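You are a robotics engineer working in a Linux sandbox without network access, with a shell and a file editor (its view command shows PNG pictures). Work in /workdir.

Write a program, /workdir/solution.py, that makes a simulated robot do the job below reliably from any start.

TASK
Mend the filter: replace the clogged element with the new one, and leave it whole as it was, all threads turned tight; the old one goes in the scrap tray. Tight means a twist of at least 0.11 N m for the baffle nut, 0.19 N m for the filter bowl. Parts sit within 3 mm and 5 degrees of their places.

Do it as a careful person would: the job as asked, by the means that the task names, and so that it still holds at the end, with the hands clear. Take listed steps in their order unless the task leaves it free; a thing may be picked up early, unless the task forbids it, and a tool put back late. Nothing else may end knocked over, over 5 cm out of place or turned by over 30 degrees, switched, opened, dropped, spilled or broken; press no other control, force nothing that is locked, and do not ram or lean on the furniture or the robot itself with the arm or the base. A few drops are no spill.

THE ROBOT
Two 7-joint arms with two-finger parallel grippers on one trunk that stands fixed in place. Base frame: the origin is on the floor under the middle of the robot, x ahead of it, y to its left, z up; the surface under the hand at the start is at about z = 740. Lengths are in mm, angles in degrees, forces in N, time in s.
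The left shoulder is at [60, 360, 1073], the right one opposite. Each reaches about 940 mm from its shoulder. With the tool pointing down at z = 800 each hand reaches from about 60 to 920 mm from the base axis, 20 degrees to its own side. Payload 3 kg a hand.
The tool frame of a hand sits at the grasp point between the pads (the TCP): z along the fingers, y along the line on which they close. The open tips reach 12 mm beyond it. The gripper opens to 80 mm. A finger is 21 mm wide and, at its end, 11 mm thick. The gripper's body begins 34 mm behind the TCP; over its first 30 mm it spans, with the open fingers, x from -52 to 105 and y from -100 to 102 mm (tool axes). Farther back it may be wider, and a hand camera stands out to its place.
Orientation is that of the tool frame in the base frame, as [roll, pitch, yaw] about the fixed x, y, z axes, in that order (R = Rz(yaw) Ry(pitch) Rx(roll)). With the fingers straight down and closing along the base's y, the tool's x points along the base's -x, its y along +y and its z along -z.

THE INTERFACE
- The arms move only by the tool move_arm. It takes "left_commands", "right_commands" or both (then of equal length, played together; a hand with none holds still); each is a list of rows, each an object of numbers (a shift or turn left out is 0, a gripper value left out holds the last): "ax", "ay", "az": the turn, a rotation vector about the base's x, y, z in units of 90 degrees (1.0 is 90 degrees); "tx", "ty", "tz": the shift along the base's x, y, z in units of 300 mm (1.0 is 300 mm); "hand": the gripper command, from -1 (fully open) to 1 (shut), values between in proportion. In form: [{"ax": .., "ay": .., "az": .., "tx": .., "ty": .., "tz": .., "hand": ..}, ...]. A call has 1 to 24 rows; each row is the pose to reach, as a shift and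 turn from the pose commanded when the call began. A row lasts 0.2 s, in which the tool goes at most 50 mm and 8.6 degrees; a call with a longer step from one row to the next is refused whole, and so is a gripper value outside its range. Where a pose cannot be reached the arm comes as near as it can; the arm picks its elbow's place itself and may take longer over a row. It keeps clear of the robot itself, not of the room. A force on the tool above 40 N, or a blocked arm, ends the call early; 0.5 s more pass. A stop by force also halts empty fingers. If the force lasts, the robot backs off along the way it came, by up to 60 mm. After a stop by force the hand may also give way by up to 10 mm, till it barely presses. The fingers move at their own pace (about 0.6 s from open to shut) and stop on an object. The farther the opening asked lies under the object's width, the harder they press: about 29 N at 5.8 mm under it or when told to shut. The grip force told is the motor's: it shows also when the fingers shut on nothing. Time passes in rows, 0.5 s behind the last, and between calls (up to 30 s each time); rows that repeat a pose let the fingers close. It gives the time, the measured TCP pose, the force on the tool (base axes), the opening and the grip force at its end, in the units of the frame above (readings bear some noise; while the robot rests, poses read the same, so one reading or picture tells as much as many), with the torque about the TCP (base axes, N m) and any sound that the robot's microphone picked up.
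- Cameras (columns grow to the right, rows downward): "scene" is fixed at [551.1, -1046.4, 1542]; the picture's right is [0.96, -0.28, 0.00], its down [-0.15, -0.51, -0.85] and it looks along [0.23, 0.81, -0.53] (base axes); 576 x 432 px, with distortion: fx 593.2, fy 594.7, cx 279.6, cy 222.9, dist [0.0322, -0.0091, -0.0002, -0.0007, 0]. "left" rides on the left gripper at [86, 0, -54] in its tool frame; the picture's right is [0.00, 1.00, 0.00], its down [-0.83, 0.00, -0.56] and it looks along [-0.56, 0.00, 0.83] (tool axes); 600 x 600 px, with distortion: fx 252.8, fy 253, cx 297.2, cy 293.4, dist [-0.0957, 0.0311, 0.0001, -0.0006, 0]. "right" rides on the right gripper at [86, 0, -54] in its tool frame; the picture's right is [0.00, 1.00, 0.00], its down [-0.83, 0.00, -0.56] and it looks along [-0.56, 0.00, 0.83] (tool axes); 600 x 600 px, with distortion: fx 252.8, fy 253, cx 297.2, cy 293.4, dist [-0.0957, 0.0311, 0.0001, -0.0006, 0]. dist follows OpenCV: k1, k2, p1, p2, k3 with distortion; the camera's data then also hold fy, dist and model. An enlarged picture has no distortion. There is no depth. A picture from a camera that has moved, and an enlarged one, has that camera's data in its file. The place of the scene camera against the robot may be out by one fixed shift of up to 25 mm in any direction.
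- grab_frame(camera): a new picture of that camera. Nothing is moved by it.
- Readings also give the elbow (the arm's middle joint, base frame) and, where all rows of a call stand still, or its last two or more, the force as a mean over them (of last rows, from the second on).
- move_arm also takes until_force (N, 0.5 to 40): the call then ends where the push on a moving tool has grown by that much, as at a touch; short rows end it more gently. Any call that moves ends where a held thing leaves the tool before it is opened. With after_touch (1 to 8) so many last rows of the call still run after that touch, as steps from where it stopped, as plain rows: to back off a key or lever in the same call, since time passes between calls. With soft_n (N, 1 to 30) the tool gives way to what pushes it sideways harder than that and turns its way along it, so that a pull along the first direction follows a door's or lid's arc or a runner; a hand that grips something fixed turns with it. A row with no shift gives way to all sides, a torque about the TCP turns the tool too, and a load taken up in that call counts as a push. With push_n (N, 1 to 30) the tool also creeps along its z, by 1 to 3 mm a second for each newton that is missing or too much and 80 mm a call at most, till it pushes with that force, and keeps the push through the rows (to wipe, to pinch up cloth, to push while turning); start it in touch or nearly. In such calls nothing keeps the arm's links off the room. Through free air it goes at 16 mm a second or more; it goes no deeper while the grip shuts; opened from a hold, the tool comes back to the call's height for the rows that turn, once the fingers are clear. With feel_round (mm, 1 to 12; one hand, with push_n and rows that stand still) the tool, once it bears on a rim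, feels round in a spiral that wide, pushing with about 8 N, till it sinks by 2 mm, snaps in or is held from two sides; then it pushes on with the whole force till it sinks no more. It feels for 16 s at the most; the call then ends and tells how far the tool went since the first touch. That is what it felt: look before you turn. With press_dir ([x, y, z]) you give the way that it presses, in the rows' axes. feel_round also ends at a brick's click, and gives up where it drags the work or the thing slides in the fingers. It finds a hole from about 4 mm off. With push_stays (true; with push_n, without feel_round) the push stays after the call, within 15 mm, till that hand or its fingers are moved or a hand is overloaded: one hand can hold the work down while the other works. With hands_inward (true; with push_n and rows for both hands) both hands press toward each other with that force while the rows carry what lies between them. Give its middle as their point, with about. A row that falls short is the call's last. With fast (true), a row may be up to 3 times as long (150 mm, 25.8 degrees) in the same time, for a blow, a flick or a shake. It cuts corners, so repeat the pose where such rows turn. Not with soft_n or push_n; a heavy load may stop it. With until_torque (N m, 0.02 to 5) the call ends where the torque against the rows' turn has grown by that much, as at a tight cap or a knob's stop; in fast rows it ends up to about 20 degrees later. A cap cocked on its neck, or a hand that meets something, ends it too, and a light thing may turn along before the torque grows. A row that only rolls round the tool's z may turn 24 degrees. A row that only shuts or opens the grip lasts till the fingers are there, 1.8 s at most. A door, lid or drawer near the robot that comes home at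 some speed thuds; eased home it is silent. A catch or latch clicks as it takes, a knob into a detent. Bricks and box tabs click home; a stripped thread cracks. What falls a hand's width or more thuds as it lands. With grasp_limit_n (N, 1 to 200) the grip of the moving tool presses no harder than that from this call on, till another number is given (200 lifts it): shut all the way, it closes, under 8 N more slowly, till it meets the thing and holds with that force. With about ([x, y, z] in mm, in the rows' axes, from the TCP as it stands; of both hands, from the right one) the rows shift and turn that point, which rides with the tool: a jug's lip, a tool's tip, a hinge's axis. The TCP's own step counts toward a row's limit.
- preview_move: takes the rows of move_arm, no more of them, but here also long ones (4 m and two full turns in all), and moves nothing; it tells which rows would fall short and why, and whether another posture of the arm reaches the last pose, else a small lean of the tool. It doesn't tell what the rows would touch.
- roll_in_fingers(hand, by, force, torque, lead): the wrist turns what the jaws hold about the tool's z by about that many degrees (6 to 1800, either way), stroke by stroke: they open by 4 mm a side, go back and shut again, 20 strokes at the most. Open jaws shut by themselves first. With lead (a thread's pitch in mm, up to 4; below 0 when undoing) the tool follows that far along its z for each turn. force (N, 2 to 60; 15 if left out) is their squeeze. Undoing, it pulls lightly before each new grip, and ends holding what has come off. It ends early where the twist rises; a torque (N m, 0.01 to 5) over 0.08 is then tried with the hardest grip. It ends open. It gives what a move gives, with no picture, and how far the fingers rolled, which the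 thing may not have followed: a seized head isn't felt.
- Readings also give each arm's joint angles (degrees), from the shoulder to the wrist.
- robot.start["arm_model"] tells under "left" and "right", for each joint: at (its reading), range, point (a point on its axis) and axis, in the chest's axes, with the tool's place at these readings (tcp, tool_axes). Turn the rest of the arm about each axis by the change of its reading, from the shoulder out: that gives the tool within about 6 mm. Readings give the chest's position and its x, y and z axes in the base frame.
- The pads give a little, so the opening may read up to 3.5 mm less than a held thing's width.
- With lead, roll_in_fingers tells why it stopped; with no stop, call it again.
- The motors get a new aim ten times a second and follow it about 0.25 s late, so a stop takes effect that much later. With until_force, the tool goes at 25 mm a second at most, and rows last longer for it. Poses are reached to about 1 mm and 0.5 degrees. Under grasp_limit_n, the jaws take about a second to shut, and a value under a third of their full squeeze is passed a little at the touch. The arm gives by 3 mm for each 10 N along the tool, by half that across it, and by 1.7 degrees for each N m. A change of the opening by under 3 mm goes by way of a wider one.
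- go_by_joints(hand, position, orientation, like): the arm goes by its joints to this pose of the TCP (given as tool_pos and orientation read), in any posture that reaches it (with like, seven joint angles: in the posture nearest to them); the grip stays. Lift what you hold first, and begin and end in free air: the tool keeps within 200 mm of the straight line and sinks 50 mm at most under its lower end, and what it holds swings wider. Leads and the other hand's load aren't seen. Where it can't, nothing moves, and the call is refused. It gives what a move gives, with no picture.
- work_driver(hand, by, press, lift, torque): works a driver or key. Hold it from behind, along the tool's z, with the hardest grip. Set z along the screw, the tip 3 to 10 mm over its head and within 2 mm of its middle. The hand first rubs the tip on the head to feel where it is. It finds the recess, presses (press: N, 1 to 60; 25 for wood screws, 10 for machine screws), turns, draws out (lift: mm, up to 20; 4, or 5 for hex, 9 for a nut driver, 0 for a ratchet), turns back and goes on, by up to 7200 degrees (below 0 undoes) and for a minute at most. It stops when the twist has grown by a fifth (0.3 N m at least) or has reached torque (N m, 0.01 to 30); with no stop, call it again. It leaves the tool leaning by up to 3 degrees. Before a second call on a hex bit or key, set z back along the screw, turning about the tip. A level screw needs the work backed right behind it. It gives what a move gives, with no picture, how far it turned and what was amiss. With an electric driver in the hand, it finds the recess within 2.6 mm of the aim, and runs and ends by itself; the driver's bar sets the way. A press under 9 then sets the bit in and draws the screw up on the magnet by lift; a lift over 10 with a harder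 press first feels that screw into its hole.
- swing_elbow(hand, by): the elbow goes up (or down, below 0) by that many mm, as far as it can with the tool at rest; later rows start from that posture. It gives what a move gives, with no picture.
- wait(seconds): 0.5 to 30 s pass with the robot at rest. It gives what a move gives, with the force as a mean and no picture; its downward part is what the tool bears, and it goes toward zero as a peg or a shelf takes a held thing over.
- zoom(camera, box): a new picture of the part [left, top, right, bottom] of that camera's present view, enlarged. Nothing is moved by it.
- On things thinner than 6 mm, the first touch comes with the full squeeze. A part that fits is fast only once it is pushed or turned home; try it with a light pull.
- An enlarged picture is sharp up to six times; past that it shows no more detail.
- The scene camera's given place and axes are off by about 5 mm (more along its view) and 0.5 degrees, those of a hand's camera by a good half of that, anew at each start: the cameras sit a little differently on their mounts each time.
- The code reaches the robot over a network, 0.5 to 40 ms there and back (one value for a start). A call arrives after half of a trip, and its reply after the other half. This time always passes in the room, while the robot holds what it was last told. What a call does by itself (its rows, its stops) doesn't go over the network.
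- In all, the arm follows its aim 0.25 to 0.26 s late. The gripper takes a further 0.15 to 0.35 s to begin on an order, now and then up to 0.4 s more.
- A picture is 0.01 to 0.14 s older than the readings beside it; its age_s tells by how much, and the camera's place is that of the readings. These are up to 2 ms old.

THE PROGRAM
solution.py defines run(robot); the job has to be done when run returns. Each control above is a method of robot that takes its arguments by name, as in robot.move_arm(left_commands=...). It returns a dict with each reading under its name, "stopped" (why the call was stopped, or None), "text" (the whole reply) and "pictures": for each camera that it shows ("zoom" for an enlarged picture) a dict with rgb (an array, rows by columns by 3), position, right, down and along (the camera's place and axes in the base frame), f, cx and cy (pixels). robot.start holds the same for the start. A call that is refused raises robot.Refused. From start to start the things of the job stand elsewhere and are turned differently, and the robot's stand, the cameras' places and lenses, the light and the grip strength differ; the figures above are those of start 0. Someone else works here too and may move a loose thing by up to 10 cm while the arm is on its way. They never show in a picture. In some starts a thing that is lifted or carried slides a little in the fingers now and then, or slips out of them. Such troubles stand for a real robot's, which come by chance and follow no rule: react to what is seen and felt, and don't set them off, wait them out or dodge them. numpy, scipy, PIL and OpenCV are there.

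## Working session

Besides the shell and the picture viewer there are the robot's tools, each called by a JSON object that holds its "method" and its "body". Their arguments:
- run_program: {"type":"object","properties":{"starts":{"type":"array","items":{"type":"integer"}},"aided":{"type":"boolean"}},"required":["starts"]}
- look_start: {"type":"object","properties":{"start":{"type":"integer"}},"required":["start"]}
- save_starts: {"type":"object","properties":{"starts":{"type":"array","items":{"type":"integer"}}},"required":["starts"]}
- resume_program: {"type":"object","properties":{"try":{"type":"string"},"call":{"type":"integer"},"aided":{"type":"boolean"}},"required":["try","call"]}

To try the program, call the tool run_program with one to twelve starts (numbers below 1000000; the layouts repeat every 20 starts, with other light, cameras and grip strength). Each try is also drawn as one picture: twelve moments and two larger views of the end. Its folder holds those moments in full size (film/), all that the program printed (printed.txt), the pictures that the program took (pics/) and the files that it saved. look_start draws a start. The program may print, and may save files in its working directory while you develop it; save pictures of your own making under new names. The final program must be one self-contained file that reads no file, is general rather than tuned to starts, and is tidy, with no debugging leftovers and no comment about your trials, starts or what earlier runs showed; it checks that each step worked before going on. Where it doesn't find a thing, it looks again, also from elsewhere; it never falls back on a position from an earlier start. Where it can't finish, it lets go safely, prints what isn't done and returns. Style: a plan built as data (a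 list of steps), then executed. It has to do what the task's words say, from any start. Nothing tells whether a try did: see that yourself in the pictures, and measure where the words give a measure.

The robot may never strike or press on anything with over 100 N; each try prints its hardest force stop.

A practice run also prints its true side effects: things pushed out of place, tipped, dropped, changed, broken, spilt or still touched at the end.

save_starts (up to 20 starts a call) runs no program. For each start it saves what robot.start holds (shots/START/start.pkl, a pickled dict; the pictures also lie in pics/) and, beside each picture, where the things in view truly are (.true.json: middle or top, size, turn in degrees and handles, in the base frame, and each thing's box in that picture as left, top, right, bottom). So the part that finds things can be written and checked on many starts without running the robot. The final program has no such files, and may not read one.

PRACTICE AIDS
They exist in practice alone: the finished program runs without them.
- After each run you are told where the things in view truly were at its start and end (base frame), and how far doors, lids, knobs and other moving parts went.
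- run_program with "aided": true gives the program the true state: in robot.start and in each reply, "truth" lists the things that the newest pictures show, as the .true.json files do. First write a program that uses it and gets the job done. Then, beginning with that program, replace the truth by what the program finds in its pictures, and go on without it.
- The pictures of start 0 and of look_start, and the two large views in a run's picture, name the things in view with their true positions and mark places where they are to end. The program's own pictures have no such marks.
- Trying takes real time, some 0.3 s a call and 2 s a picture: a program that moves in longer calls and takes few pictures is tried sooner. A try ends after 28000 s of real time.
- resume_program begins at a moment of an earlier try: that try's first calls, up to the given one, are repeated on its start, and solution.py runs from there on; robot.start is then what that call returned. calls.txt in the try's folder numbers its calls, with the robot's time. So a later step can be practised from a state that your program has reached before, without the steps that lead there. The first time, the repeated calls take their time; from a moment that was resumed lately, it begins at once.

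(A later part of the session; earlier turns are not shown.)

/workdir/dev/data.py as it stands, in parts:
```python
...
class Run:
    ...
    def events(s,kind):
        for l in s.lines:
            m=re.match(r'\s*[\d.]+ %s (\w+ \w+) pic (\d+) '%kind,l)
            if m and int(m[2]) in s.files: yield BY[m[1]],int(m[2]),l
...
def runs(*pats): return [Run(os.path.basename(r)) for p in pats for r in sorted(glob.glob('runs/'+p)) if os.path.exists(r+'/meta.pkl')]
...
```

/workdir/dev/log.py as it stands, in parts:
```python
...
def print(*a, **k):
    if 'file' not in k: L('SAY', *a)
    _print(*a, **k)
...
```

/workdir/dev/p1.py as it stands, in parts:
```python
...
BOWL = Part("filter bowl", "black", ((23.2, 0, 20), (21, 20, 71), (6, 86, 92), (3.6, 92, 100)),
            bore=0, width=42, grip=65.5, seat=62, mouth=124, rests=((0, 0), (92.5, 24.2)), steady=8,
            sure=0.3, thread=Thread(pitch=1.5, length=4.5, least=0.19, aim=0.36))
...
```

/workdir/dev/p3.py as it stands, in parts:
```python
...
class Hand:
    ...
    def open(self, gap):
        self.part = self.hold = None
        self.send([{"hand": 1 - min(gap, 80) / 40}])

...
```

```bash
cd /workdir && sed -n 1,380p dev/p4.py
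```

```text
# ----------------------------------------------------------------------------- choosing grips

# Where a part is to be let go, and at which angles of its axis from upright.
Goal = namedtuple("Goal", "kind xy floor tips")
# skew is the angle by which the pads are turned from lying flat on the part.
Grip = namedtuple("Grip", "hand stance hold skew")
YAWS = np.arange(0, 360, 10)
LEANS = np.arange(-48, 49, 8)


def cheapest(options, penalty):
    """Of (cost, option), the least once its penalty is added; penalties are worked out as needed."""
    best = (np.inf, None)
    for cost, option in sorted(options, key=lambda pair: pair[0]):
        if cost >= best[0]:
            break
        best = min(best, (cost + penalty(option), option), key=lambda pair: pair[0])
    return best


def strain(hand, stances, slack=0):
    """How awkward each stance is for the arm."""
    off_middle = np.abs(stances[:, 3] - hand.middle_yaw(stances))
    spare = np.minimum(hand.spare_reach(stances), hand.spare_reach(raised(stances, 120)))
    cost = (stances[:, 4] / 12) ** 2 + (off_middle / 100) ** 2 + np.maximum(0, 15 - spare) / 5
    return np.where((off_middle < WRIST_PLAY) & (spare > -slack), cost, np.inf)


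def crowding(stance, gap, obstacles):
    """How tight the way straight down to the stance is."""
    near, low = clearance(raised(stance, np.array([0, 20, 50, 100])), hand_skin(gap), obstacles)
    return max(0, 22 - near) ** 2 / 20 if near > 3 and low > 2 else np.inf


def lowest(part, tip):
    """Height of the part's lowest point over its foot when it is tipped by so much."""
    sin, _, cos = direction(tip, 0)
    return min(min(low * cos, high * cos) - radius * abs(sin) for radius, low, high in part.drums)


def grips_on(part, pose, yaws, lean, skew):
    """(stances, hold) with the pads on the part but the finger tips clear of what it lies on."""
    place = pose.foot + (part.height / 2 if skew else part.grip) * pose.axis
    stances = stance_for(PAD, place, yaws, lean)
    tips = stances[:, 2] - [10, 0, 12] @ np.abs(direction(lean, 0))
    floor = pose.foot[2] + lowest(part, angle_between(pose.axis, UP))
    stances = raised(stances, np.maximum(0, floor + 3 - tips))
    return stances, hold_of(pose, stances[0] - [0, 0, 0, skew, 0])


def grip_options(hand, part, pose, goal):
    """(stances, hold, skew) for each way to take the part; only a mere shift allows any skew."""
    poses, fans, skews = [pose], [YAWS], [0]
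    if is_lying(pose):
        fans = heading(pose.axis) + np.array([[0], [180]])
        if part in (OLD, NEW):
            poses.append(end_for_end(part, pose))
        if goal.kind == "shift":
            skews = range(-90, 90, 15) if part.height < part.opening else range(-30, 31, 15)
    for pose, yaws, lean, skew in product(poses, fans, LEANS, skews):
        yield *grips_on(part, pose, hand.unwrap(pose.foot, yaws + skew), lean, skew), skew


def landing(hand, part, hold, goal, obstacles, slack=0):
    """(cost, stance) for the best way to let the part go at the goal."""
    options, most_lean = [], 20 if part.thread and goal.kind == "filter" else MOST_LEAN
    for tip in {side * tip for tip in goal.tips for side in (-1, 1)}:
        lean = wrap(tip + slant_of(hold))
        if abs(lean) < most_lean:
            height = goal.floor - lowest(part, tip) + part.grip * direction(tip, 0)[2]
            place = np.r_[goal.xy, height]
            stances = stance_for(hold.foot + part.grip * hold.axis, place, hand.unwrap(place, YAWS), lean)
            costs = strain(hand, stances, slack) + (abs(tip) - min(goal.tips)) / (30 if goal.kind == "tray" else 2)
            if goal.kind == "shift" and 45 < abs(tip) < 135:
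                # A lying part is easiest to stand up with its top toward the shoulder.
                tops = heading(attitude(stances).apply(hold.axis))
                costs += (wrap(tops - heading(hand.shoulder - place)) / 25) ** 2
            options += zip(costs, stances)
    return cheapest(options, lambda stance: crowding(stance, part.width + RELEASE, obstacles))


# ----------------------------------------------------------------------------- the bench

class Scene:
    """What is known of the bench. A part that is held or lost has no entry in poses."""

    def __init__(self):
        self.corners = self.stand = self.tray = None
        self.furniture, self.poses, self.last_seen = [], {}, {}

    def margin(self, xy):
        """How far in from the bench's edges."""
        return np.minimum(xy - self.corners[0], self.corners[1] - xy).min(-1)

    def on_filter(self, xy, within=8):
        return np.linalg.norm(xy[:2] - self.stand[0]) < within

    def stack(self, part, height):
        """Note that the part is on the filter, with its foot so high over the bench."""
        self.poses[part] = Pose(np.r_[self.stand[0], BENCH + height], UP)

    def lose(self, part):
        if part in self.poses:
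            self.last_seen[part] = middle_of(part, self.poses.pop(part))[:2]

    def in_tray(self, xy):
        return Box.standing(self.tray[0], TRAY, self.tray[1]).distance(np.r_[xy[:2], BENCH + 17]) < -8

    def floor_at(self, xy):
        if self.tray and self.in_tray(xy):
            return BENCH + TRAY_FLOOR
        plate = stand_solids(*self.stand)[0]
        return BENCH + (PLATE[2] if plate.distance(np.r_[xy[:2], BENCH + 1]) < 0 else 0)

    def fixtures(self):
        """The stand, the filter's head and what is screwed on it, and the furniture."""
        return self.furniture + (stand_solids(*self.stand) if self.stand else [])

    def obstacles(self, but=None, at=None):
        """All that a hand may hit, but for one part and, at the filter, what stands on its axis."""
        bodies = self.fixtures() + (tray_solids(*self.tray) if self.tray else [])
        bodies += [drum for part, pose in self.poses.items() if part is not but
                   for drum in solids(part, pose)]
        if at is not None and self.on_filter(at):
            return [body for body in bodies if isinstance(body, Box) or not self.on_filter(body.centre)]
        return bodies

    def free_spot(self, part, hands):
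        """Bare bench near the filter, away from the edges and in easy reach of these hands."""
        points = bench_chart(15, BENCH + 15).points.reshape(-1, 3)
        room = np.min([body.distance(points) for body in self.obstacles(part)], axis=0)
        room = np.minimum(room, self.margin(points[:, :2]) - 10)
        stances = np.c_[points, np.zeros((len(points), 2))]
        spare = np.min([hand.spare_reach(stances) for hand in hands], axis=0)
        cost = (np.linalg.norm(points[:, :2] - self.stand[0], axis=1)
                + 6 * np.maximum(110 - room, 0) + 10 * np.maximum(40 - spare, 0))
        if room[cost.argmin()] < part.radius + 25:
            raise Trouble(f"there is no room to put the {part.name} down")
        return points[cost.argmin(), :2]


# ----------------------------------------------------------------------------- the job

LOOKOUTS = ((-110, 0, 0), (0, -140, 70), (0, 140, -70), (20, 0, 180), (-130, -280, 0), (-130, 280, 0))
CARRY_CLEAR = 110
STROKE = 270
TRIES = 7


class Job:
    def __init__(self, robot):
        self.robot, self.scene = robot, Scene()
        self.hands = [Hand(robot, "left", 1), Hand(robot, "right", -1)]
        self.worker, self.seated_at, self.tried = None, {}, []

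    # ---- moving about

    def parking(self, hand):
        return np.array([520.0, 400 * hand.side, BENCH + 280, 0, 0])

    def travel(self, hand, stance):
        """Bring the hand over the stance, high enough to clear even what may have been moved."""
        for other in self.hands:
            if other is not hand and np.linalg.norm(other.point - self.parking(other)[:3]) > 20:
                self.go_over(other, self.parking(other))
        self.go_over(hand, stance)

    def go_over(self, hand, stance):
        obstacles, skin = self.scene.obstacles(), hand.skin()
        inward = np.r_[unit(hand.shoulder[:2] - (stance[:2] + hand.stance[:2]) / 2), 0, 0, 0]

        def way(step):
            rows = line(start, end, step - bow / 10, 8)
            return rows + np.outer(bow * np.sin(np.linspace(0, np.pi, len(rows) + 1)[1:]), inward)

        for height, bow in product(np.arange(BENCH + CARRY_CLEAR, BENCH + 380, 8), (0, 40, 80)):
            start, end = (raised(s, max(0, height - s[2])) for s in (hand.stance, stance))
            checked = np.vstack([start, way(24)])
            if hand.spare_reach(checked).min() > -5:
                near, low = clearance(checked, skin, obstacles)
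                if near > 12 and low > CARRY_CLEAR:
                    break
        else:
            raise Trouble(f"there is no clear way for the {hand.name} hand")
        if start[2] > hand.stance[2] + 1:
            hand.move(start, 15)
        if np.abs(end - start).max() > 1:
            hand.follow(way(30 if hand.part else 40))

    def rise_clear(self, hand):
        """Straight up, to over all that can stand on the bench or on the filter."""
        if hand.stance[2] < BENCH + 190:
            hand.move(raised(hand.stance, BENCH + 195 - hand.stance[2]), 20)

    # ---- looking

    def lookouts(self, near):
        """The hands as they stand, then brought to one place after another from which to look."""
        def by_nearness(xy):
            return sorted(self.hands, key=lambda hand: np.linalg.norm(hand.shoulder[:2] - xy))

        yield from sorted(self.hands, key=lambda hand: np.linalg.norm(hand.point[:2] - near))
        for dx, dy, yaw in LOOKOUTS:
            xy = near + (dx, dy)
            hand = by_nearness(xy)[0]
            with suppress(Trouble):
                self.travel(hand, hand.drawn_in(np.array([*xy, BENCH + 250, hand.unwrap(xy, yaw), 0])))
            yield hand

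    def search(self, name, near, find):
        for hand in self.lookouts(near):
            found = find(hand)
            if found is not None:
                return found
        raise Trouble(f"the {name} was not found")

    def spot_stand(self, hand):
        chart = bench_chart()
        tones, seen = chart.draw(hand.view(), hand.blinkers() + self.scene.furniture)
        for patch in chart.patches(hue(tones, "blue") & seen, 2000):
            xy = rectangle(patch)[0]
            if self.scene.margin(xy) > 30:
                found = find_screw_pattern(hand.view(np.r_[xy, BENCH], 110), xy)
                if found is not None:
                    return found
        return None

    def look_for_tray(self):
        near = (self.scene.tray or self.scene.stand)[0]
        self.scene.tray = self.search("scrap tray", near, lambda hand: find_tray(
            hand.view(), hand.blinkers() + self.scene.furniture))

    def examine(self, hand, part, xy, spread):
        """(score, pose) of the part near xy; the score is 0 if the colour there is not its own."""
        floor = self.scene.floor_at(xy)
        view = hand.view(np.r_[xy, floor + part.middle], part.height + spread + 8)
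        score, pose = fit_resting(view, part, xy, floor, spread)
        return score * shows_colour(view, part, pose), pose

    def spot_part(self, hand, part):
        scene = self.scene
        hidden = hand.blinkers() + scene.furniture + stand_solids(*scene.stand)[1:]
        hidden += [drum for other, pose in scene.poses.items() for drum in solids(other, pose)]
        spots = [xy for xy in likely_spots(hand.view(), part.colour, hidden) if scene.margin(xy) > 10]
        fits = [self.examine(hand, part, xy, 12) for xy in spots[:3]]
        if hand.filter_axis is not None and scene.on_filter(scene.last_seen.get(part, np.zeros(2)), 25):
            score, height = self.height_on_filter(hand, part, part.seat - 4, part.mouth + 4)
            fits.append((score, Pose(np.r_[scene.stand[0], BENCH + height], UP)))
        score, pose = max(fits, key=lambda fit: fit[0], default=(0, None))
        return pose if score > part.sure else None

    def locate(self, part):
        if part not in self.scene.poses:
            near = self.scene.last_seen.get(part, self.scene.stand[0])
            self.scene.poses[part] = self.search(part.name, near, lambda hand: self.spot_part(hand, part))
        return self.scene.poses[part]

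    def look_again(self, hand, part, spread):
        """Take a loose part's pose afresh, and search for it if it is gone. True if it has not moved."""
        before = self.scene.poses[part]
        self.scene.lose(part)
        score, pose = self.examine(hand, part, self.scene.last_seen[part], spread)
        if score < part.sure:
            self.rise_clear(hand)
            self.locate(part)
            return False
        self.scene.poses[part] = pose
        alike = pose.axis @ before.axis
        return (alike if part.thread else abs(alike)) > 0.95

    def height_on_filter(self, hand, part, low, high):
        """(score, height over the bench) of the part's foot on the filter's axis."""
        middle = np.r_[hand.filter_axis, BENCH + (low + high) / 2 + part.middle]
        view = hand.view(middle, 45 + (high - low) / 2)
        aside = np.cross(UP, unit((view.eye - middle) * [1, 1, 0]))
        tries = np.array(list(product(np.arange(low, high, 0.2), np.arange(-1.2, 1.3, 0.3))))
        feet = np.r_[hand.filter_axis, BENCH] + tries @ [UP, aside]
        scores = edge_score(view, part, Pose(feet, np.tile(UP, (len(feet), 1))), 2.0)
        best = scores.argmax()
        return scores[best] * shows_colour(view, part, Pose(feet[best], UP)), tries[best, 0]

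    def measure_stand(self, hand):
        """Find the filter's axis, and how this hand's camera sits, from three views of the screws."""
        (xy, yaw), sightings = self.scene.stand, []
        for twist in (-100, 0, 100):
            stance = hand.drawn_in(np.array([*xy, BENCH + 195, hand.middle_yaw(xy) + twist, 0]))
            self.travel(hand, stance)
            view = hand.view(np.r_[xy, BENCH + 20], 95)
            pattern = find_screw_pattern(view, xy)
            sightings += [(view.picture, *screw) for screw in find_screws(view, pattern[0] if pattern else xy, yaw)]
        if len(sightings) < 6:
            raise Trouble("too few of the stand's screws could be seen")
        mount, xy, yaw, error = solve_mount(sightings, xy, yaw)
        if error > 1.0:
            raise Trouble("the views of the stand do not agree")
        hand.mount, hand.filter_axis = mount, xy
        if hand is self.worker:
            self.scene.stand = (xy.copy(), yaw)

    # ---- carrying

    def choose_grip(self, part, pose, goals):
        """The best grip for the first of the goals that any grip can serve, and that goal."""
        around_part, tightness = self.scene.obstacles(part, pose.foot), {}

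        def penalty(grip):
            here, held = tuple(grip.stance.round()), (grip.hand, *np.round(np.ravel(grip.hold), 1))
            if here not in tightness:
                tightness[here] = crowding(grip.stance, part.opening, around_part)
            if tightness[here] < np.inf and held not in arrival:
                arrival[held] = landing(grip.hand, part, grip.hold, goal, around_goal)[0]
            repeats = sum(grip.hand is old.hand and np.abs(grip.stance - old.stance).max() < 12
                          for old in self.tried)
            return tightness[here] + arrival.get(held, np.inf) + 15 * repeats

        for goal in goals:
            around_goal, arrival, options = self.scene.obstacles(part, goal.xy), {}, []
            for hand in self.hands:
                for stances, hold, skew in grip_options(hand, part, pose, goal):
                    costs = strain(hand, stances) + min(abs(skew), 20) + 8 * (hand is not self.worker)
                    options += [(cost, Grip(hand, stance, hold, skew)) for cost, stance in zip(costs, stances)]
            grip = cheapest(options, penalty)[1]
            if grip:
                return grip, goal
        raise Trouble(f"the {part.name} lies where no hand can take it")

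    def aim(self, part, grip):
        """The chosen grip, brought to where the part is now known to be."""
        pose, (yaw, lean) = self.scene.poses[part], grip.stance[3:]
        if self.scene.on_filter(pose.foot):
            pose = Pose(np.r_[grip.hand.filter_axis, pose.foot[2]], UP)
        if pose.axis @ carried(grip.hold, grip.stance - [0, 0, 0, grip.skew, 0]).axis < 0:
            pose = end_for_end(part, pose)
        if is_lying(pose):
            yaw += wrap(2 * (heading(pose.axis) + grip.skew - yaw)) / 2
        stances, hold = grips_on(part, pose, [yaw], lean, grip.skew)
        return grip._replace(stance=stances[0], hold=hold)

    def take(self, part, grip):
        """Close the hand on the part; False if on the way it is seen to have been moved."""
        hand, loose = grip.hand, not self.scene.on_filter(self.scene.poses[part].foot)
        over = 15 + max(part.height - part.grip, part.radius)
        self.tried.append(grip)
        if hand.filter_axis is None:
            self.measure_stand(hand)
        self.travel(hand, grip.stance)
        hand.open(part.opening)
        if loose and not self.look_again(hand, part, 12):
            return False
        hand.move(raised(self.aim(part, grip).stance, over + 15), 15)
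        if loose and not self.look_again(hand, part, 5):
            return False
        grip = self.aim(part, grip)
        hand.settle(raised(grip.stance, over))
        self.scene.lose(part)
        if hand.move(grip.stance, 5, until_force=6):
            raise Trouble(f"the fingers met something on their way to the {part.name}")
        hand.shut_on(part)
        if not grip.skew and hand.reading("finger_gap") > 2 * part.radius + 1.5:
            raise Trouble(f"the {part.name} sits askew in the fingers")
        hand.part, hand.hold = part, grip.hold
        self.tried.pop()
        return True

    def land(self, hand, goal):
        obstacles = self.scene.obstacles(hand.part, goal.xy)
        stance = landing(hand, hand.part, hand.hold, goal, obstacles, slack=5)[1]
        if stance is None:
            raise Trouble(f"the {hand.part.name} cannot be put down as it is held")
        return stance

    def check_goal(self, hand, goal):
        """The goal, or another in its stead if the tray has been moved or the spot is taken."""
        if goal.kind == "tray":
            self.look_for_tray()
            return self.tray_goal()
        if not is_bare(hand.view(), goal.xy, hand.blinkers()):
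            self.scene.furniture.append(Box.standing(goal.xy, (30, 30, 40), 0))
            return goal._replace(xy=self.scene.free_spot(hand.part, [hand]))
```

```bash
cd /workdir && sed -n 380,700p dev/p4.py
```

```text
            return goal._replace(xy=self.scene.free_spot(hand.part, [hand]))
        return goal

    def put_down(self, hand, goal):
        """Set the held part on the bench or in the tray, by touch, and see how it has come to rest."""
        part, stance = hand.part, self.land(hand, goal)
        for _ in range(3):
            self.travel(hand, stance)
            checked = self.check_goal(hand, goal)
            if np.linalg.norm(checked.xy - goal.xy) < 8:
                break
            goal, stance = checked, self.land(hand, checked)
        self.travel(hand, stance)
        hand.move(raised(stance, 50 if goal.kind == "tray" else 25), 15)
        if not hand.move(raised(stance, 10), 5, until_force=4):
            hand.move(raised(stance, -12), 2, until_force=4)
        self.scene.poses[part] = carried(hand.hold, stance)
        hand.let_go()
        self.travel(hand, hand.drawn_in(raised(hand.stance * [1, 1, 1, 1, 0], 80)))
        self.look_again(hand, part, 12)

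    def is_down(self, hand, goal):
        """Whether the held part is at the goal's height; the camera tells if it has only slid."""
        if hand.load_pose().foot[2] < goal.floor + 2:
            return True
        part = hand.part
        score, height = self.height_on_filter(hand, part, part.seat - 4, part.mouth + 4)
        return score > part.sure and BENCH + height < goal.floor + 2.5

    def put_on_filter(self, hand, goal):
        """Lower the held part over the stem until it rests, feeling for the way if it catches."""
        part = hand.part
        resting = stance_for(hand.hold.foot, np.r_[hand.filter_axis, goal.floor], *self.land(hand, goal)[3:])
        above = raised(resting, BENCH + part.mouth + 12 - goal.floor)
        self.travel(hand, above)
        hand.settle(above)
        hand.move(raised(resting, -5), 2.5, until_force=5)
        for feels_left in (2, 1, 0):
            if self.is_down(hand, goal):
                break
            if not feels_left:
                hand.move(above, 5)
                raise Trouble(f"the {part.name} does not go onto the filter")
            hand.follow(np.array([hand.stance] * 3), push_n=8, feel_round=4, press_dir=[0, 0, -1])
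        self.scene.stack(part, goal.floor - BENCH)
        hand.let_go()
        hand.move(raised(hand.stance, 25 + part.height - part.grip), 12)
        height = self.inspect(part)
        if abs(BENCH + height - goal.floor) > 3:
            self.scene.stack(part, height)

    def bench_goal(self, part, hands, kind="bench", tips=()):
        tips = tips or range(0, part.steady + 1, 8)
        return Goal(kind, self.scene.free_spot(part, hands), BENCH, tips)

    def tray_goal(self):
        return Goal("tray", self.scene.tray[0], BENCH + TRAY_FLOOR, (0, 90))

    def filter_goal(self, part):
        rise = part.thread.length if part.thread else 0
        return Goal("filter", self.scene.stand[0], BENCH + part.seat + rise, (0,))

    def stopovers(self, part, pose):
        """Goals on the bench at which the part gets stood up, changes hands or at least lies free."""
        tip = angle_between(pose.axis, UP)
        half_way = (104, 116) if part is NUT and tip > 150 else ()
        for kind, tips in (("stopover", half_way), ("shift", (tip,))):
            for hands in (self.hands, self.hands[:1], self.hands[1:]):
                yield self.bench_goal(part, hands, kind, tips)

    def empty_hands(self):
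        for hand in self.hands:
            if hand.part:
                tips = [*range(0, hand.part.steady + 1, 8), *(tip for tip, _ in hand.part.rests)]
                self.put_down(hand, self.bench_goal(hand.part, [hand], tips=tips))

    def has_arrived(self, part, pose, goal):
        scene, middle = self.scene, middle_of(part, pose)
        if goal.kind == "tray":
            return scene.in_tray(middle)
        if goal.kind == "filter":
            return scene.on_filter(middle) and pose.foot[2] < goal.floor + 3
        return pose.axis[2] > 0.9 and not scene.on_filter(middle, 70) and not scene.in_tray(middle)

    def bring(self, part, make_goal):
        """Take the part to its goal, by way of the bench if it must be stood up or change hands."""
        for _ in range(8):
            self.empty_hands()
            pose, goal = self.locate(part), make_goal()
            if self.has_arrived(part, pose, goal):
                return
            if part.thread and self.scene.on_filter(pose.foot):
                self.unscrew(part)
                continue
            grip, goal = self.choose_grip(part, pose, chain([goal], self.stopovers(part, pose)))
            if self.take(part, grip):
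                (self.put_on_filter if goal.kind == "filter" else self.put_down)(grip.hand, goal)
        raise Trouble(f"the {part.name} could not be brought to its place")

    # ---- screwing

    def rise(self, part):
        """How far the part is reckoned to stand over its seat."""
        return self.scene.poses[part].foot[2] - BENCH - part.seat

    def on_axis(self, part, rise, yaw):
        """The worker's stance on a part that stands so far over its seat."""
        hand = self.worker
        height = BENCH + part.seat + rise + part.grip + PAD[2]
        return np.array([*hand.filter_axis, height, hand.middle_yaw(hand.filter_axis) + yaw, 0])

    def inspect(self, part):
        """From just over the part on the filter: the height of its foot over the bench."""
        hand = self.worker
        hand.open(part.opening)
        for yaw in (0, -70, 70):
            stance = raised(self.on_axis(part, 0, yaw), 25 + part.height - part.grip)
            if np.linalg.norm(hand.point[:2] - stance[:2]) > 10 or abs(hand.stance[4]) > 2:
                self.travel(hand, stance)
            hand.move(raised(hand.stance, stance[2] - hand.stance[2]), 12)
            hand.settle(stance)
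            score, height = self.height_on_filter(hand, part, part.seat - 4, part.seat + 14)
            if score > part.sure:
                return height
        self.scene.lose(part)
        raise Trouble(f"the {part.name} is not seen on the filter")

    def regrip(self, part, yaw):
        hand, stance = self.worker, self.on_axis(part, self.rise(part), yaw)
        hand.open(part.width + RELEASE)
        hand.roll(np.r_[hand.stance[:3], stance[3:]])
        if np.linalg.norm(hand.point - stance[:3]) > 1 and hand.move(stance, 5, until_force=8):
            raise Trouble(f"the fingers met something on their way to the {part.name}")
        hand.shut_on(part)
        self.centre_on_grip()

    def centre_on_grip(self):
        """The fingers draw the hand to the true axis along their closing line: note where that is."""
        hand = self.worker
        point, rotation = hand.measured()
        closing = rotation.apply([0, 1, 0])[:2]
        hand.filter_axis = hand.filter_axis + 0.7 * closing * ((point[:2] - hand.filter_axis) @ closing)

    def screw(self, part, degrees, **options):
        """Turn the gripped part, following its thread; above 0 undoes. True if stopped early."""
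        hand, start, lead = self.worker, self.worker.stance, part.thread.pitch / 360
        end = np.array([*hand.filter_axis, start[2] + lead * degrees, start[3] + degrees, 0])
        stopped = hand.roll(end, **options)
        rise = self.rise(part) + lead * (hand.stance[3] - start[3])
        self.scene.stack(part, part.seat + np.clip(rise, 0, part.thread.length))
        return stopped

    def run_down(self, part):
        """Screw the part down in long strokes, to just short of its seat."""
        for _ in range(12):
            to_go = self.rise(part) / part.thread.pitch * 360 - 40
            if to_go < 5:
                return
            self.regrip(part, STROKE / 2)
            if self.screw(part, -min(STROKE, to_go), until_torque=part.thread.aim):
                return

    def nip_up(self, part):
        """Turn the part on by a few degrees at a time. True once it bears the twist aimed at."""
        hand, aim = self.worker, part.thread.aim
        for _ in range(2):
            self.regrip(part, STROKE / 2)
            twist = 0
            for _ in range(STROKE // 8):
                self.screw(part, -4 if twist > 0.1 else -8)
                twist = hand.reading("wrist_torque")[2]
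                if twist > 0.8 * aim and hand.mean_twist() > aim:
                    return True
        return False

    def comes_up(self):
        """Whether the gripped part yields to a light pull."""
        hand, start = self.worker, self.worker.stance
        if hand.move(raised(start, 4), 1, until_force=5):
            hand.move(start, 2)
            return False
        return True

    # ---- the steps

    def survey(self):
        chart, views = bench_chart(), []
        for hand in self.hands:
            hand.move(np.array([660.0, 200 * hand.side, BENCH + 280, 0, 0]))
        for hand in self.hands:
            view = hand.view()
            tones, seen = chart.draw(view, hand.blinkers())
            hand.grey = hand.grey + np.median(tones[seen], axis=0)
            views.append((View(view.picture, hand.mount, hand.grey), hand.blinkers()))

        def drawings(hidden):
            return [chart.draw(view, own + hidden) for view, own in views]

        scene = self.scene
        scene.furniture = find_board(chart, drawings([]))
        beside_board = drawings(scene.furniture)
        scene.furniture += find_binders(chart, beside_board)
        scene.corners = find_bench(chart, beside_board)
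        scene.stand = self.search("filter", np.array([760.0, 0]), self.spot_stand)
        for part in (BOWL, NUT, OLD):
            scene.stack(part, part.seat)
        self.worker = min(self.hands[::-1], key=lambda hand: round(
            np.linalg.norm(hand.shoulder[:2] - scene.stand[0]) / 30))
        self.look_for_tray()
        self.locate(NEW)

    def measure_filter(self):
        self.measure_stand(self.worker)

    def unscrew(self, part):
        hand, thread = self.worker, part.thread
        if not self.scene.on_filter(self.locate(part).foot):
            return
        self.seated_at.setdefault(part, self.inspect(part))
        for _ in range(int((thread.length / thread.pitch + 3) * 360 / STROKE)):
            self.regrip(part, -STROKE / 2)
            self.screw(part, STROKE)
            self.centre_on_grip()
            if self.rise(part) > thread.length - 0.1 and self.comes_up():
                self.scene.lose(part)
                hand.part, hand.hold = part, Pose(PAD + part.grip * UP, -UP)
                return
        raise Trouble(f"the {part.name} does not come off")

    def set_aside(self, part):
        self.bring(part, lambda: self.bench_goal(part, [self.worker]))

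    def scrap(self, part):
        self.look_for_tray()
        self.bring(part, self.tray_goal)

    def fit(self, part):
        self.bring(part, lambda: self.filter_goal(part))

    def tighten(self, part):
        self.fit(part)
        if not self.scene.on_filter(self.worker.point, 3):
            self.inspect(part)
        self.run_down(part)
        tight = self.nip_up(part)
        counted, seen = self.rise(part), self.inspect(part) - self.seated_at[part]
        if seen > (1.5 if counted > part.thread.pitch or not tight else 3.5):
            self.scene.stack(part, part.seat + min(seen, part.thread.length))
            self.unscrew(part)
            raise Trouble(f"the {part.name} did not run down to its seat and was taken off again")
        if not tight:
            raise Trouble(f"the {part.name} is not yet tight")
        self.scene.stack(part, part.seat)

    def withdraw(self):
        for hand in self.hands:
            self.rise_clear(hand)
            self.go_over(hand, self.parking(hand))

    # ---- trouble

    def back_off(self):
        """Open and lift each hand that carries nothing, or a thing that the stem keeps safe."""
        for hand in self.hands:
            if hand.part:
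                foot = hand.load_pose().foot
                if not self.scene.on_filter(foot) or foot[2] > BENCH + hand.part.mouth - 2:
                    continue
                self.scene.last_seen[hand.part] = foot[:2]
            if hand.reading("finger_gap") < 60:
                hand.open(max(hand.reading("finger_gap") + RELEASE, 40))
            self.rise_clear(hand)

    def attempt(self, title, action, *parts):
        try:
            action(self, *parts)
            return True
        except (Trouble, Slip, self.robot.Refused) as trouble:
            print(f"{title}: {trouble}")
            if isinstance(trouble, Slip):
                self.scene.last_seen[trouble.part] = trouble.xy
            with suppress(Trouble, self.robot.Refused):
                self.back_off()
            return False

    def carry_out(self, step):
        return any(self.attempt(step.title, step.action, *step.parts) for _ in range(TRIES))

    def give_up(self):
        self.attempt("put down what is held", Job.empty_hands)
        self.attempt("draw the hands clear", Job.withdraw)


Step = namedtuple("Step", "title action parts", defaults=[()])

PLAN = [
    Step("look over the bench", Job.survey),
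    Step("measure where the filter stands", Job.measure_filter),
    Step("unscrew the filter bowl", Job.unscrew, [BOWL]),
    Step("set the filter bowl aside", Job.set_aside, [BOWL]),
    Step("unscrew the baffle nut", Job.unscrew, [NUT]),
    Step("set the baffle nut aside", Job.set_aside, [NUT]),
    Step("put the clogged element in the scrap tray", Job.scrap, [OLD]),
    Step("put the new element on the stem", Job.fit, [NEW]),
    Step("put the baffle nut on", Job.fit, [NUT]),
    Step("screw the baffle nut tight", Job.tighten, [NUT]),
    Step("put the filter bowl on", Job.fit, [BOWL]),
    Step("screw the filter bowl tight", Job.tighten, [BOWL]),
    Step("draw the hands clear", Job.withdraw),
]


def run(robot):
    job = Job(robot)
    for number, step in enumerate(PLAN):
        if not job.carry_out(step):
            job.give_up()
            print("Not done: " + "; ".join(left.title for left in PLAN[number:]) + ".")
            return
    print("The filter is mended.")
```

```bash
cd /workdir && cat dev/log.py dev/data.py dev/build.sh dev/edit.py dev/x2.py; ls runs
```

```text
# ---- development logging (not part of the final program)
import pickle, traceback, time as _time
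np.set_printoptions(suppress=True, precision=1, linewidth=200)
_LOG = open('log.txt', 'w')
_S = dict(t=0, truth={}, n=0, pic=None, job=None)
def L(*a): print('%6.1f' % _S['t'], *a, file=_LOG, flush=True)
class Spy:
    def __init__(s, r): s._r = r; s.start = r.start; s.Refused = r.Refused
    def __getattr__(s, name):
        def f(**k):
            _S['n'] += 1
            if _S['n'] > 800 or _S['t'] > 1200: raise RuntimeError('dev cap')
            try: r = getattr(s._r, name)(**k)
            except s.Refused as e: L('REFUSED', name, e); raise
            _S['t'] = r.get('time_s', _S['t'])
            for t in r.get('truth') or []: _S['truth'][t['name']] = t
            if name == 'zoom': _S['pic'] = _S['n']
            if name == 'move_arm':
                h = 'left' if 'left_commands' in k else 'right'; rows = k[h + '_commands']
                ex = ' | '.join(l for l in r['text'].split('\n') if not l.startswith(('left', 'right', 'chest', 'time_s')))
                L('  .', _S['n'], h[0], len(rows), 'H%.2f' % rows[0]['hand'] if 'hand' in rows[0] else '', {a: b for a, b in k.items() if 'comm' not in a} or '', r[h + '_tool_pos'], r[h + '_orientation'], 'F', r[h + '_wrist_force'], 'T', r[h + '_wrist_torque'][2], 'gap', r[h + '_finger_gap'], ex[:260] if ex.count('|') or r['stopped'] or 'sound' in ex else '')
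            return r
        return f
def _true(part):
    t = _S['truth'].get(part.name)
    return t and (np.array(t['centre']), t['tilt'])
def _err(part, pose):
    t = _true(part); c = pose.foot + pose.axis * part.height / 2
    return 'at %s tip %.0f' % (c, angle_between(pose.axis, UP)) + (' err %s truetilt %s' % (c - t[0], t[1]) if t else '')
def _wrap(cls, name, after):
    f = getattr(cls, name)
    def g(*a, **k):
        t0 = _time.process_time(); r = f(*a, **k); L(name, after(r, *a, **k), 'cpu %.1f' % (_time.process_time() - t0)); return r
    setattr(cls, name, g)
_wrap(Job, 'examine', lambda r, j, h, p, xy, s: '%s pic %s %.2f %s' % (p.name, _S['pic'], r[0], _err(p, r[1])))
_wrap(Job, 'height_on_filter', lambda r, j, h, p, *a: '%s pic %s %.2f rise %.2f %s' % (p.name, _S['pic'], r[0], r[1] - p.seat, _true(p)))
_wrap(Job, 'is_down', lambda r, j, h, g: '%s foot %.1f true %s' % (r, h.load_pose().foot[2] - g.floor, _true(h.part)))
_wrap(Job, 'tighten', lambda r, j, p: 'done')
_wrap(Job, 'nip_up', lambda r, j, p: '%s rise %.2f yaw %.0f' % (r, j.rise(p), j.worker.stance[3] - j.worker.middle_yaw(j.worker.filter_axis)))
_wrap(Job, 'measure_stand', lambda r, j, h: '%s %s %s' % (h.name, h.mount, h.filter_axis))
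_wrap(Job, 'choose_grip', lambda r, *a: '%s %s slant %.0f skew %d -> %s %s' % (r[0].hand.name, r[0].stance, slant_of(r[0].hold), r[0].skew, r[1].kind, r[1].xy))
_wrap(Job, 'check_goal', lambda r, *a: '%s %s' % (r.kind, r.xy))
_wrap(Job, 'unscrew', lambda r, j, p: j.worker.filter_axis)
_wrap(Hand, 'mean_twist', lambda r, h: '%.3f' % r)
_wrap(Job, 'survey', lambda r, j: '%s %s %s' % (j.scene.stand, j.scene.tray, [(b.centre, b.half, heading(b.axes[:, 0])) for b in j.scene.furniture]))
PLAN = [s._replace(action=getattr(Job, s.action.__name__)) for s in PLAN]
_view = Hand.view; _META = {}
def _v(h, *a):
    v = _view(h, *a); p, R = h.measured()
    _META[_S['n']] = dict(hand=h.name, mount=h.mount, grey=h.grey, point=p, rot=R.as_rotvec(), gap=h.reading('finger_gap'), truth=dict(_S['truth']), part=h.part and h.part.name, hold=h.hold and tuple(h.hold), axis=h.filter_axis)
    return v
Hand.view = _v
_co = Job.carry_out
def _carry(j, step):
    L('STEP', step.title); _S['job'] = j
    return _co(j, step)
Job.carry_out = _carry
_print = print
def print(*a, **k):
    if 'file' not in k: L('SAY', *a)
    _print(*a, **k)
_run = run
def run(robot):
    try: _run(Spy(robot))
    except Exception: L(traceback.format_exc()); _print(traceback.format_exc()[-700:])
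    L('END'); pickle.dump(_META, open('meta.pkl', 'wb'))
import pickle,json,glob,re,sys,os
from PIL import Image
exec(''.join(open(f'/workdir/dev/p{i}.py').read() for i in (1,2,3,4)))
np.set_printoptions(suppress=True,precision=1,linewidth=200)
BY={p.name:p for p in (BOWL,NUT,OLD,NEW)}
class Run:
    def __init__(s,run):
        s.run=run; s.meta=pickle.load(open(f'runs/{run}/meta.pkl','rb'))
        calls=[l.split() for l in open(f'runs/{run}/calls.txt')]
        fs=sorted(glob.glob(f'runs/{run}/pics/*_zoom.png'),key=lambda f:int(re.findall(r'(\d+)_zoom',f)[0]))
        s.files=dict(zip(sorted(s.meta),fs)); s.lines=[l for l in open(f'runs/{run}/log.txt') if '   . ' not in l]
    def view(s,n):
        f=s.files[n]; j=json.load(open(f[:-4]+'.json')); m=s.meta[n]
        pic={k:np.array(j[k]) for k in ('position','right','down','along')}; pic.update(f=j.get('f',j.get('fx')),cx=j['cx'],cy=j['cy'],rgb=np.array(Image.open(f).convert('RGB')))
        return View(pic,m['mount'],m['grey'])
    def events(s,kind):
        for l in s.lines:
            m=re.match(r'\s*[\d.]+ %s (\w+ \w+) pic (\d+) '%kind,l)
            if m and int(m[2]) in s.files: yield BY[m[1]],int(m[2]),l
    def truth(s,n,part):
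        t=s.meta[n]['truth'].get(part.name); return t and (np.array(t['centre']),t['tilt'])
def runs(*pats): return [Run(os.path.basename(r)) for p in pats for r in sorted(glob.glob('runs/'+p)) if os.path.exists(r+'/meta.pkl')]
def overlay(view,part,pose,col=(0,255,0),im=None):
    im=view.picture['rgb'].copy() if im is None else im
    p,t,sh=outline(part,Pose(pose.foot[None],pose.axis[None]),view.eye)
    for q in view.project(p[0][sh[0]]): cv2.circle(im,(int(round(q[0])),int(round(q[1]))),2,col,-1)
    return im
def sheet(ims,cols,size,out='pics/z.png'):
    W=Image.new('RGB',(size*cols,size*((len(ims)+cols-1)//cols)))
    for i,im in enumerate(ims): W.paste(Image.fromarray(im).resize((size,size)),(size*(i%cols),size*(i//cols)))
    W.save(out)
#!/bin/sh
# build.sh final | dev [extra]
cd /workdir
cat dev/p1.py dev/p2.py dev/p3.py dev/p4.py > solution.py
[ "$1" = dev ] && cat dev/log.py $2 >> solution.py
python3 -m py_compile solution.py && rm -rf __pycache__ && wc -l solution.py
def sub(path, old, new, n=1):
    s = open(path).read()
    assert s.count(old) >= 1, (path, old[:60])
    open(path, 'w').write(s.replace(old, new, n))
def between(path, a, b, new):
    s = open(path).read(); i = s.index(a); j = s.index(b, i)
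    open(path, 'w').write(s[:i] + new + s[j:])
def _pull(j, f):
    h = j.worker; s = h.stance.copy(); z = h.measured()[0][2]
    st = h.move(raised(s, 4 + f * .45), 1, until_force=f); up = h.measured()[0][2] - z
    L('PULL', f, 'stopped' if st else '', 'up %.1f' % up, h.reading('wrist_force')[2])
    if up > 3: return True
    h.move(s, 2); return False
def _turn(j, part, d, lift=0):
    h = j.worker
    if lift: h.move(raised(h.stance, lift), 1)
    y = h.stance[3]; st = h.roll(h.stance + [0, 0, d / 360 * part.thread.pitch, d, 0], until_torque=0.35)
    L('TURN', d, 'lift', lift, 'did %.0f' % (h.stance[3] - y), h.reading('wrist_force')[2], h.reading('wrist_torque')[2], h.measured()[0][2], h.reply['stopped'])
def _cycle(j, part, method, drop):
    h = j.worker; rest = j.on_axis(part, part.thread.length, 0)
    h.move(np.r_[rest[:2], rest[2] + 22, h.stance[3:]], 5); h.roll(raised(rest, 22)); h.settle(raised(rest, 22))
    if drop: h.move(raised(rest, 12), 5)
    else: h.move(raised(rest, -5), 2.5, until_force=5)
    h.let_go(); h.move(raised(rest, 40), 10); h.view(); L('CYCLE', part.name, method, 'drop', drop, _true(part))
    j.scene.stack(part, part.seat + part.thread.length); j.regrip(part, 0)
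    if method == 0: ok = any(_pull(j, f) for f in (5, 9, 14, 20))
    if method == 1: _turn(j, part, 60); ok = any(_pull(j, f) for f in (5, 9, 14))
    if method == 2: _turn(j, part, -90); _turn(j, part, 200); ok = any(_pull(j, f) for f in (5, 9, 14))
    if method == 3: _turn(j, part, 120, 2); ok = any(_pull(j, f) for f in (5, 9, 14))
    for k in range(4):
        if ok: break
        j.regrip(part, 100); _turn(j, part, -200); _turn(j, part, 240); j.regrip(part, -100); _turn(j, part, 200, 2); ok = any(_pull(j, f) for f in (5, 12))
    if not ok: raise RuntimeError('stuck')
def _exp(j):
    k = int(j.robot.start['left_tool_pos'][0] * 10) % 4
    for part in (BOWL, NUT):
        j.unscrew(part)
        for i in range(5):
            try: _cycle(j, part, (k + i) % 4, (i + k // 2) % 2)
            except (Trouble, Slip) as e: L('TROUBLE', e); raise RuntimeError(e)
        j.scene.lose(part); j.worker.part, j.worker.hold = part, Pose(PAD + part.grip * UP, -UP)
        j.set_aside(part) if part is BOWL else 0
def _cu(j):
    return _pull(j, 6)
Job.comes_up = _cu
PLAN = PLAN[:2] + [Step('x', _exp)]
002_start2
003_start0
004_start0
005_start0
006_start0
007_start0
008_start0
009_start1
009_start13
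009_start15
009_start17
009_start18
009_start2
009_start4
009_start8
010_start0
010_start1
010_start3
011_start0
012_start1
012_start13
012_start17
012_start18
012_start2
012_start3
012_start4
012_start7
013_start0
013_start20
013_start23
013_start26
013_start3
013_start30
013_start35
013_start36
013_start39
013_start45
014_start0
015_start1
015_start42
015_start43
015_start44
015_start46
015_start49
015_start53
015_start55
015_start57
015_start58
015_start65
015_start7
016_start0
016_start1
016_start53
016_start7
```

```bash
cd /workdir && cat > /tmp/a.py <<'EOF'
exec(open('dev/data.py').read())
R=runs('015_*','016_*')
ims=[]
for r in R:
    for part,n,l in r.events('height_on_filter'):
        if part is BOWL:
            print(r.run,l.strip()[:150], r.meta[n]['part'], round(r.meta[n]['point'][2],1))
EOF
python3 /tmp/a.py | head -80
```

```text
015_start1 30.4 height_on_filter filter bowl pic 26 0.54 rise 3.00 (array([ 765., -250.,  852.]), 0) cpu 0.2 None 930.1
015_start1 696.1 height_on_filter filter bowl pic 524 0.49 rise 5.20 (array([ 765., -250.,  857.]), 0) cpu 0.2 None 929.8
015_start1 758.5 height_on_filter filter bowl pic 562 0.54 rise 3.00 (array([ 765., -250.,  852.]), 0) cpu 0.2 None 930.5
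015_start42 26.1 height_on_filter filter bowl pic 23 0.52 rise -2.40 (array([765.,   0., 852.]), 0) cpu 0.2 None 930.5
015_start42 749.5 height_on_filter filter bowl pic 570 0.45 rise 2.20 (array([765.,   0., 857.]), 0) cpu 0.2 None 930.7
015_start42 828.8 height_on_filter filter bowl pic 628 0.52 rise -2.00 (array([765.,   0., 852.]), 0) cpu 0.2 None 930.9
015_start43 27.9 height_on_filter filter bowl pic 25 0.56 rise 2.20 (array([ 765., -150.,  852.]), 0) cpu 0.2 None 931.0
015_start43 74.0 height_on_filter filter bowl pic 50 0.66 rise 5.60 (array([ 765., -150.,  857.]), 0) cpu 0.7 None 935.9
015_start43 86.5 height_on_filter filter bowl pic 57 0.51 rise 2.40 (array([ 765., -150.,  857.]), 0) cpu 0.2 None 930.3
015_start44 30.2 height_on_filter filter bowl pic 24 0.54 rise -1.00 (array([765.,  50., 852.]), 0) cpu 0.1 None 930.2
015_start44 528.1 height_on_filter filter bowl pic 350 0.47 rise 8.20 (array([765.,  50., 857.]), 0) cpu 0.2 None 930.1
015_start44 530.6 height_on_filter filter bowl pic 354 0.46 rise 7.80 (array([765.,  50., 857.]), 0) cpu 0.2 None 930.2
015_start44 547.9 height_on_filter filter bowl pic 367 0.48 rise 8.00 (array([765.,  50., 857.]), 0) cpu 0.2 None 930.7
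015_start44 567.4 height_on_filter filter bowl pic 382 0.47 rise 7.80 (array([765.,  50., 857.]), 0) cpu 0.2 None 930.9
015_start44 646.2 height_on_filter filter bowl pic 431 0.48 rise 8.20 (array([765.,  50., 857.]), 0) cpu 0.2 None 931.1
015_start44 651.5 height_on_filter filter bowl pic 438 0.47 rise 8.00 (array([765.,  50., 857.]), 0) cpu 0.2 None 930.8
015_start44 671.9 height_on_filter filter bowl pic 453 0.47 rise 8.20 (array([765.,  50., 857.]), 0) cpu 0.2 None 931.4
015_start44 785.2 height_on_filter filter bowl pic 524 0.53 rise 2.80 (array([765.,  50., 852.]), 0) cpu 0.2 None 930.3
015_start44 787.7 height_on_filter filter bowl pic 528 0.52 rise 2.60 (array([765.,  50., 852.]), 0) cpu 0.2 None 930.2
015_start44 838.5 height_on_filter filter bowl pic 560 0.64 rise 3.20 (array([765.,  50., 857.]), 0) cpu 0.7 None 936.6
015_start44 946.7 height_on_filter filter bowl pic 652 0.51 rise 3.20 (array([765.,  50., 852.]), 0) cpu 0.2 None 930.6
015_start44 949.1 height_on_filter filter bowl pic 656 0.51 rise 3.20 (array([765.,  50., 852.]), 0) cpu 0.2 None 930.5
015_start44 998.9 height_on_filter filter bowl pic 688 0.65 rise 4.40 (array([765.,  50., 857.]), 0) cpu 0.6 None 934.6
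015_start44 1095.0 height_on_filter filter bowl pic 758 0.52 rise 3.00 (array([765.,  50., 852.]), 0) cpu 0.1 None 930.4
015_start44 1097.4 height_on_filter filter bowl pic 762 0.51 rise 2.60 (array([765.,  50., 852.]), 0) cpu 0.2 None 930.5
015_start44 1149.6 height_on_filter filter bowl pic 793 0.64 rise 4.20 (array([765.,  50., 857.]), 0) cpu 0.6 None 935.5
015_start46 28.1 height_on_filter filter bowl pic 25 0.60 rise 0.40 (array([765.,   0., 852.]), 0) cpu 0.2 None 930.7
015_start49 26.3 height_on_filter filter bowl pic 24 0.50 rise -2.20 (array([ 765., -150.,  852.]), 0) cpu 0.3 None 930.1
015_start53 27.2 height_on_filter filter bowl pic 25 0.57 rise -1.00 (array([ 765., -150.,  852.]), 0) cpu 0.2 None 930.5
015_start53 507.3 height_on_filter filter bowl pic 346 0.48 rise 7.60 (array([ 765., -150.,  857.]), 0) cpu 0.2 None 931.7
015_start53 512.3 height_on_filter filter bowl pic 353 0.48 rise 7.80 (array([ 765., -150.,  857.]), 0) cpu 0.2 None 929.9
015_start53 530.3 height_on_filter filter bowl pic 367 0.48 rise 7.80 (array([ 765., -150.,  857.]), 0) cpu 0.2 None 930.1
015_start53 545.5 height_on_filter filter bowl pic 378 0.48 rise 7.40 (array([ 765., -150.,  857.]), 0) cpu 0.2 None 930.4
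015_start53 564.4 height_on_filter filter bowl pic 392 0.47 rise 7.60 (array([ 765., -150.,  857.]), 0) cpu 0.2 None 931.1
015_start53 582.3 height_on_filter filter bowl pic 405 0.48 rise 7.80 (array([ 765., -150.,  857.]), 0) cpu 0.2 None 930.9
015_start53 598.5 height_on_filter filter bowl pic 416 0.48 rise 7.60 (array([ 765., -150.,  857.]), 0) cpu 0.2 None 930.2
015_start53 615.5 height_on_filter filter bowl pic 428 0.48 rise 7.40 (array([ 765., -150.,  857.]), 0) cpu 0.2 None 930.7
015_start55 28.6 height_on_filter filter bowl pic 25 0.55 rise -1.00 (array([765., -50., 852.]), 0) cpu 0.2 None 930.5
015_start57 28.3 height_on_filter filter bowl pic 23 0.57 rise -0.40 (array([765.,  50., 852.]), 0) cpu 0.2 None 930.8
015_start58 24.9 height_on_filter filter bowl pic 22 0.52 rise -1.20 (array([ 765., -100.,  852.]), 0) cpu 0.2 None 930.5
015_start58 465.3 height_on_filter filter bowl pic 299 0.47 rise 7.80 (array([ 765., -100.,  857.]), 0) cpu 0.2 None 931.0
015_start58 470.3 height_on_filter filter bowl pic 306 0.46 rise 7.00 (array([ 765., -100.,  857.]), 0) cpu 0.2 None 930.6
015_start58 490.5 height_on_filter filter bowl pic 321 0.46 rise 7.60 (array([ 765., -100.,  857.]), 0) cpu 0.2 None 931.3
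015_start58 568.8 height_on_filter filter bowl pic 371 0.46 rise 6.80 (array([ 765., -100.,  857.]), 0) cpu 0.2 None 930.5
015_start58 637.8 height_on_filter filter bowl pic 415 0.49 rise 2.40 (array([ 765., -100.,  852.]), 0) cpu 0.2 None 930.7
015_start58 640.1 height_on_filter filter bowl pic 419 0.50 rise 2.20 (array([ 765., -100.,  852.]), 0) cpu 0.2 None 930.8
015_start58 690.6 height_on_filter filter bowl pic 451 0.66 rise 3.40 (array([ 765., -100.,  857.]), 0) cpu 0.7 None 933.7
015_start58 798.5 height_on_filter filter bowl pic 543 0.50 rise 2.60 (array([ 765., -100.,  852.]), 0) cpu 0.2 None 929.9
015_start58 803.6 height_on_filter filter bowl pic 550 0.51 rise 2.40 (array([ 765., -100.,  852.]), 0) cpu 0.2 None 931.2
015_start58 853.9 height_on_filter filter bowl pic 582 0.65 rise 3.00 (array([ 765., -100.,  857.]), 0) cpu 0.6 None 935.5
015_start58 957.6 height_on_filter filter bowl pic 679 0.51 rise 3.20 (array([ 765., -100.,  852.]), 0) cpu 0.2 None 930.7
015_start58 959.9 height_on_filter filter bowl pic 683 0.51 rise 3.00 (array([ 765., -100.,  852.]), 0) cpu 0.2 None 930.8
015_start58 1010.7 height_on_filter filter bowl pic 715 0.64 rise 3.20 (array([ 765., -100.,  857.]), 0) cpu 0.6 None 934.8
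015_start65 26.8 height_on_filter filter bowl pic 23 0.57 rise -0.80 (array([ 765., -100.,  852.]), 0) cpu 0.2 None 930.5
015_start65 82.5 height_on_filter filter bowl pic 53 0.68 rise 4.00 (array([ 765., -100.,  857.]), 0) cpu 0.6 None 947.5
015_start65 94.4 height_on_filter filter bowl pic 59 0.51 rise 3.40 (array([ 765., -100.,  857.]), 0) cpu 0.2 None 930.3
015_start65 136.2 height_on_filter filter bowl pic 84 0.51 rise 4.00 (array([ 765., -100.,  857.]), 0) cpu 0.2 None 930.4
015_start65 155.7 height_on_filter filter bowl pic 96 0.51 rise 3.60 (array([ 765., -100.,  857.]), 0) cpu 0.2 None 930.4
015_start65 593.6 height_on_filter filter bowl pic 381 0.50 rise 24.80 (array([ 596., -144.,  762.]), 93) cpu 0.7 None 945.7
015_start7 28.8 height_on_filter filter bowl pic 25 0.55 rise -1.20 (array([765.,   0., 852.]), 0) cpu 0.2 None 930.7
016_start0 26.7 height_on_filter filter bowl pic 23 0.49 rise -0.80 (array([ 765., -100.,  852.]), 0) cpu 0.2 None 930.7
016_start1 31.3 height_on_filter filter bowl pic 27 0.57 rise -2.00 (array([ 765., -250.,  852.]), 0) cpu 0.2 None 930.1
016_start53 27.5 height_on_filter filter bowl pic 22 0.56 rise -0.80 (array([ 765., -150.,  852.]), 0) cpu 0.2 None 930.8
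016_start7 28.5 height_on_filter filter bowl pic 23 0.55 rise -1.60 (array([765.,   0., 852.]), 0) cpu 0.2 None 930.8
```

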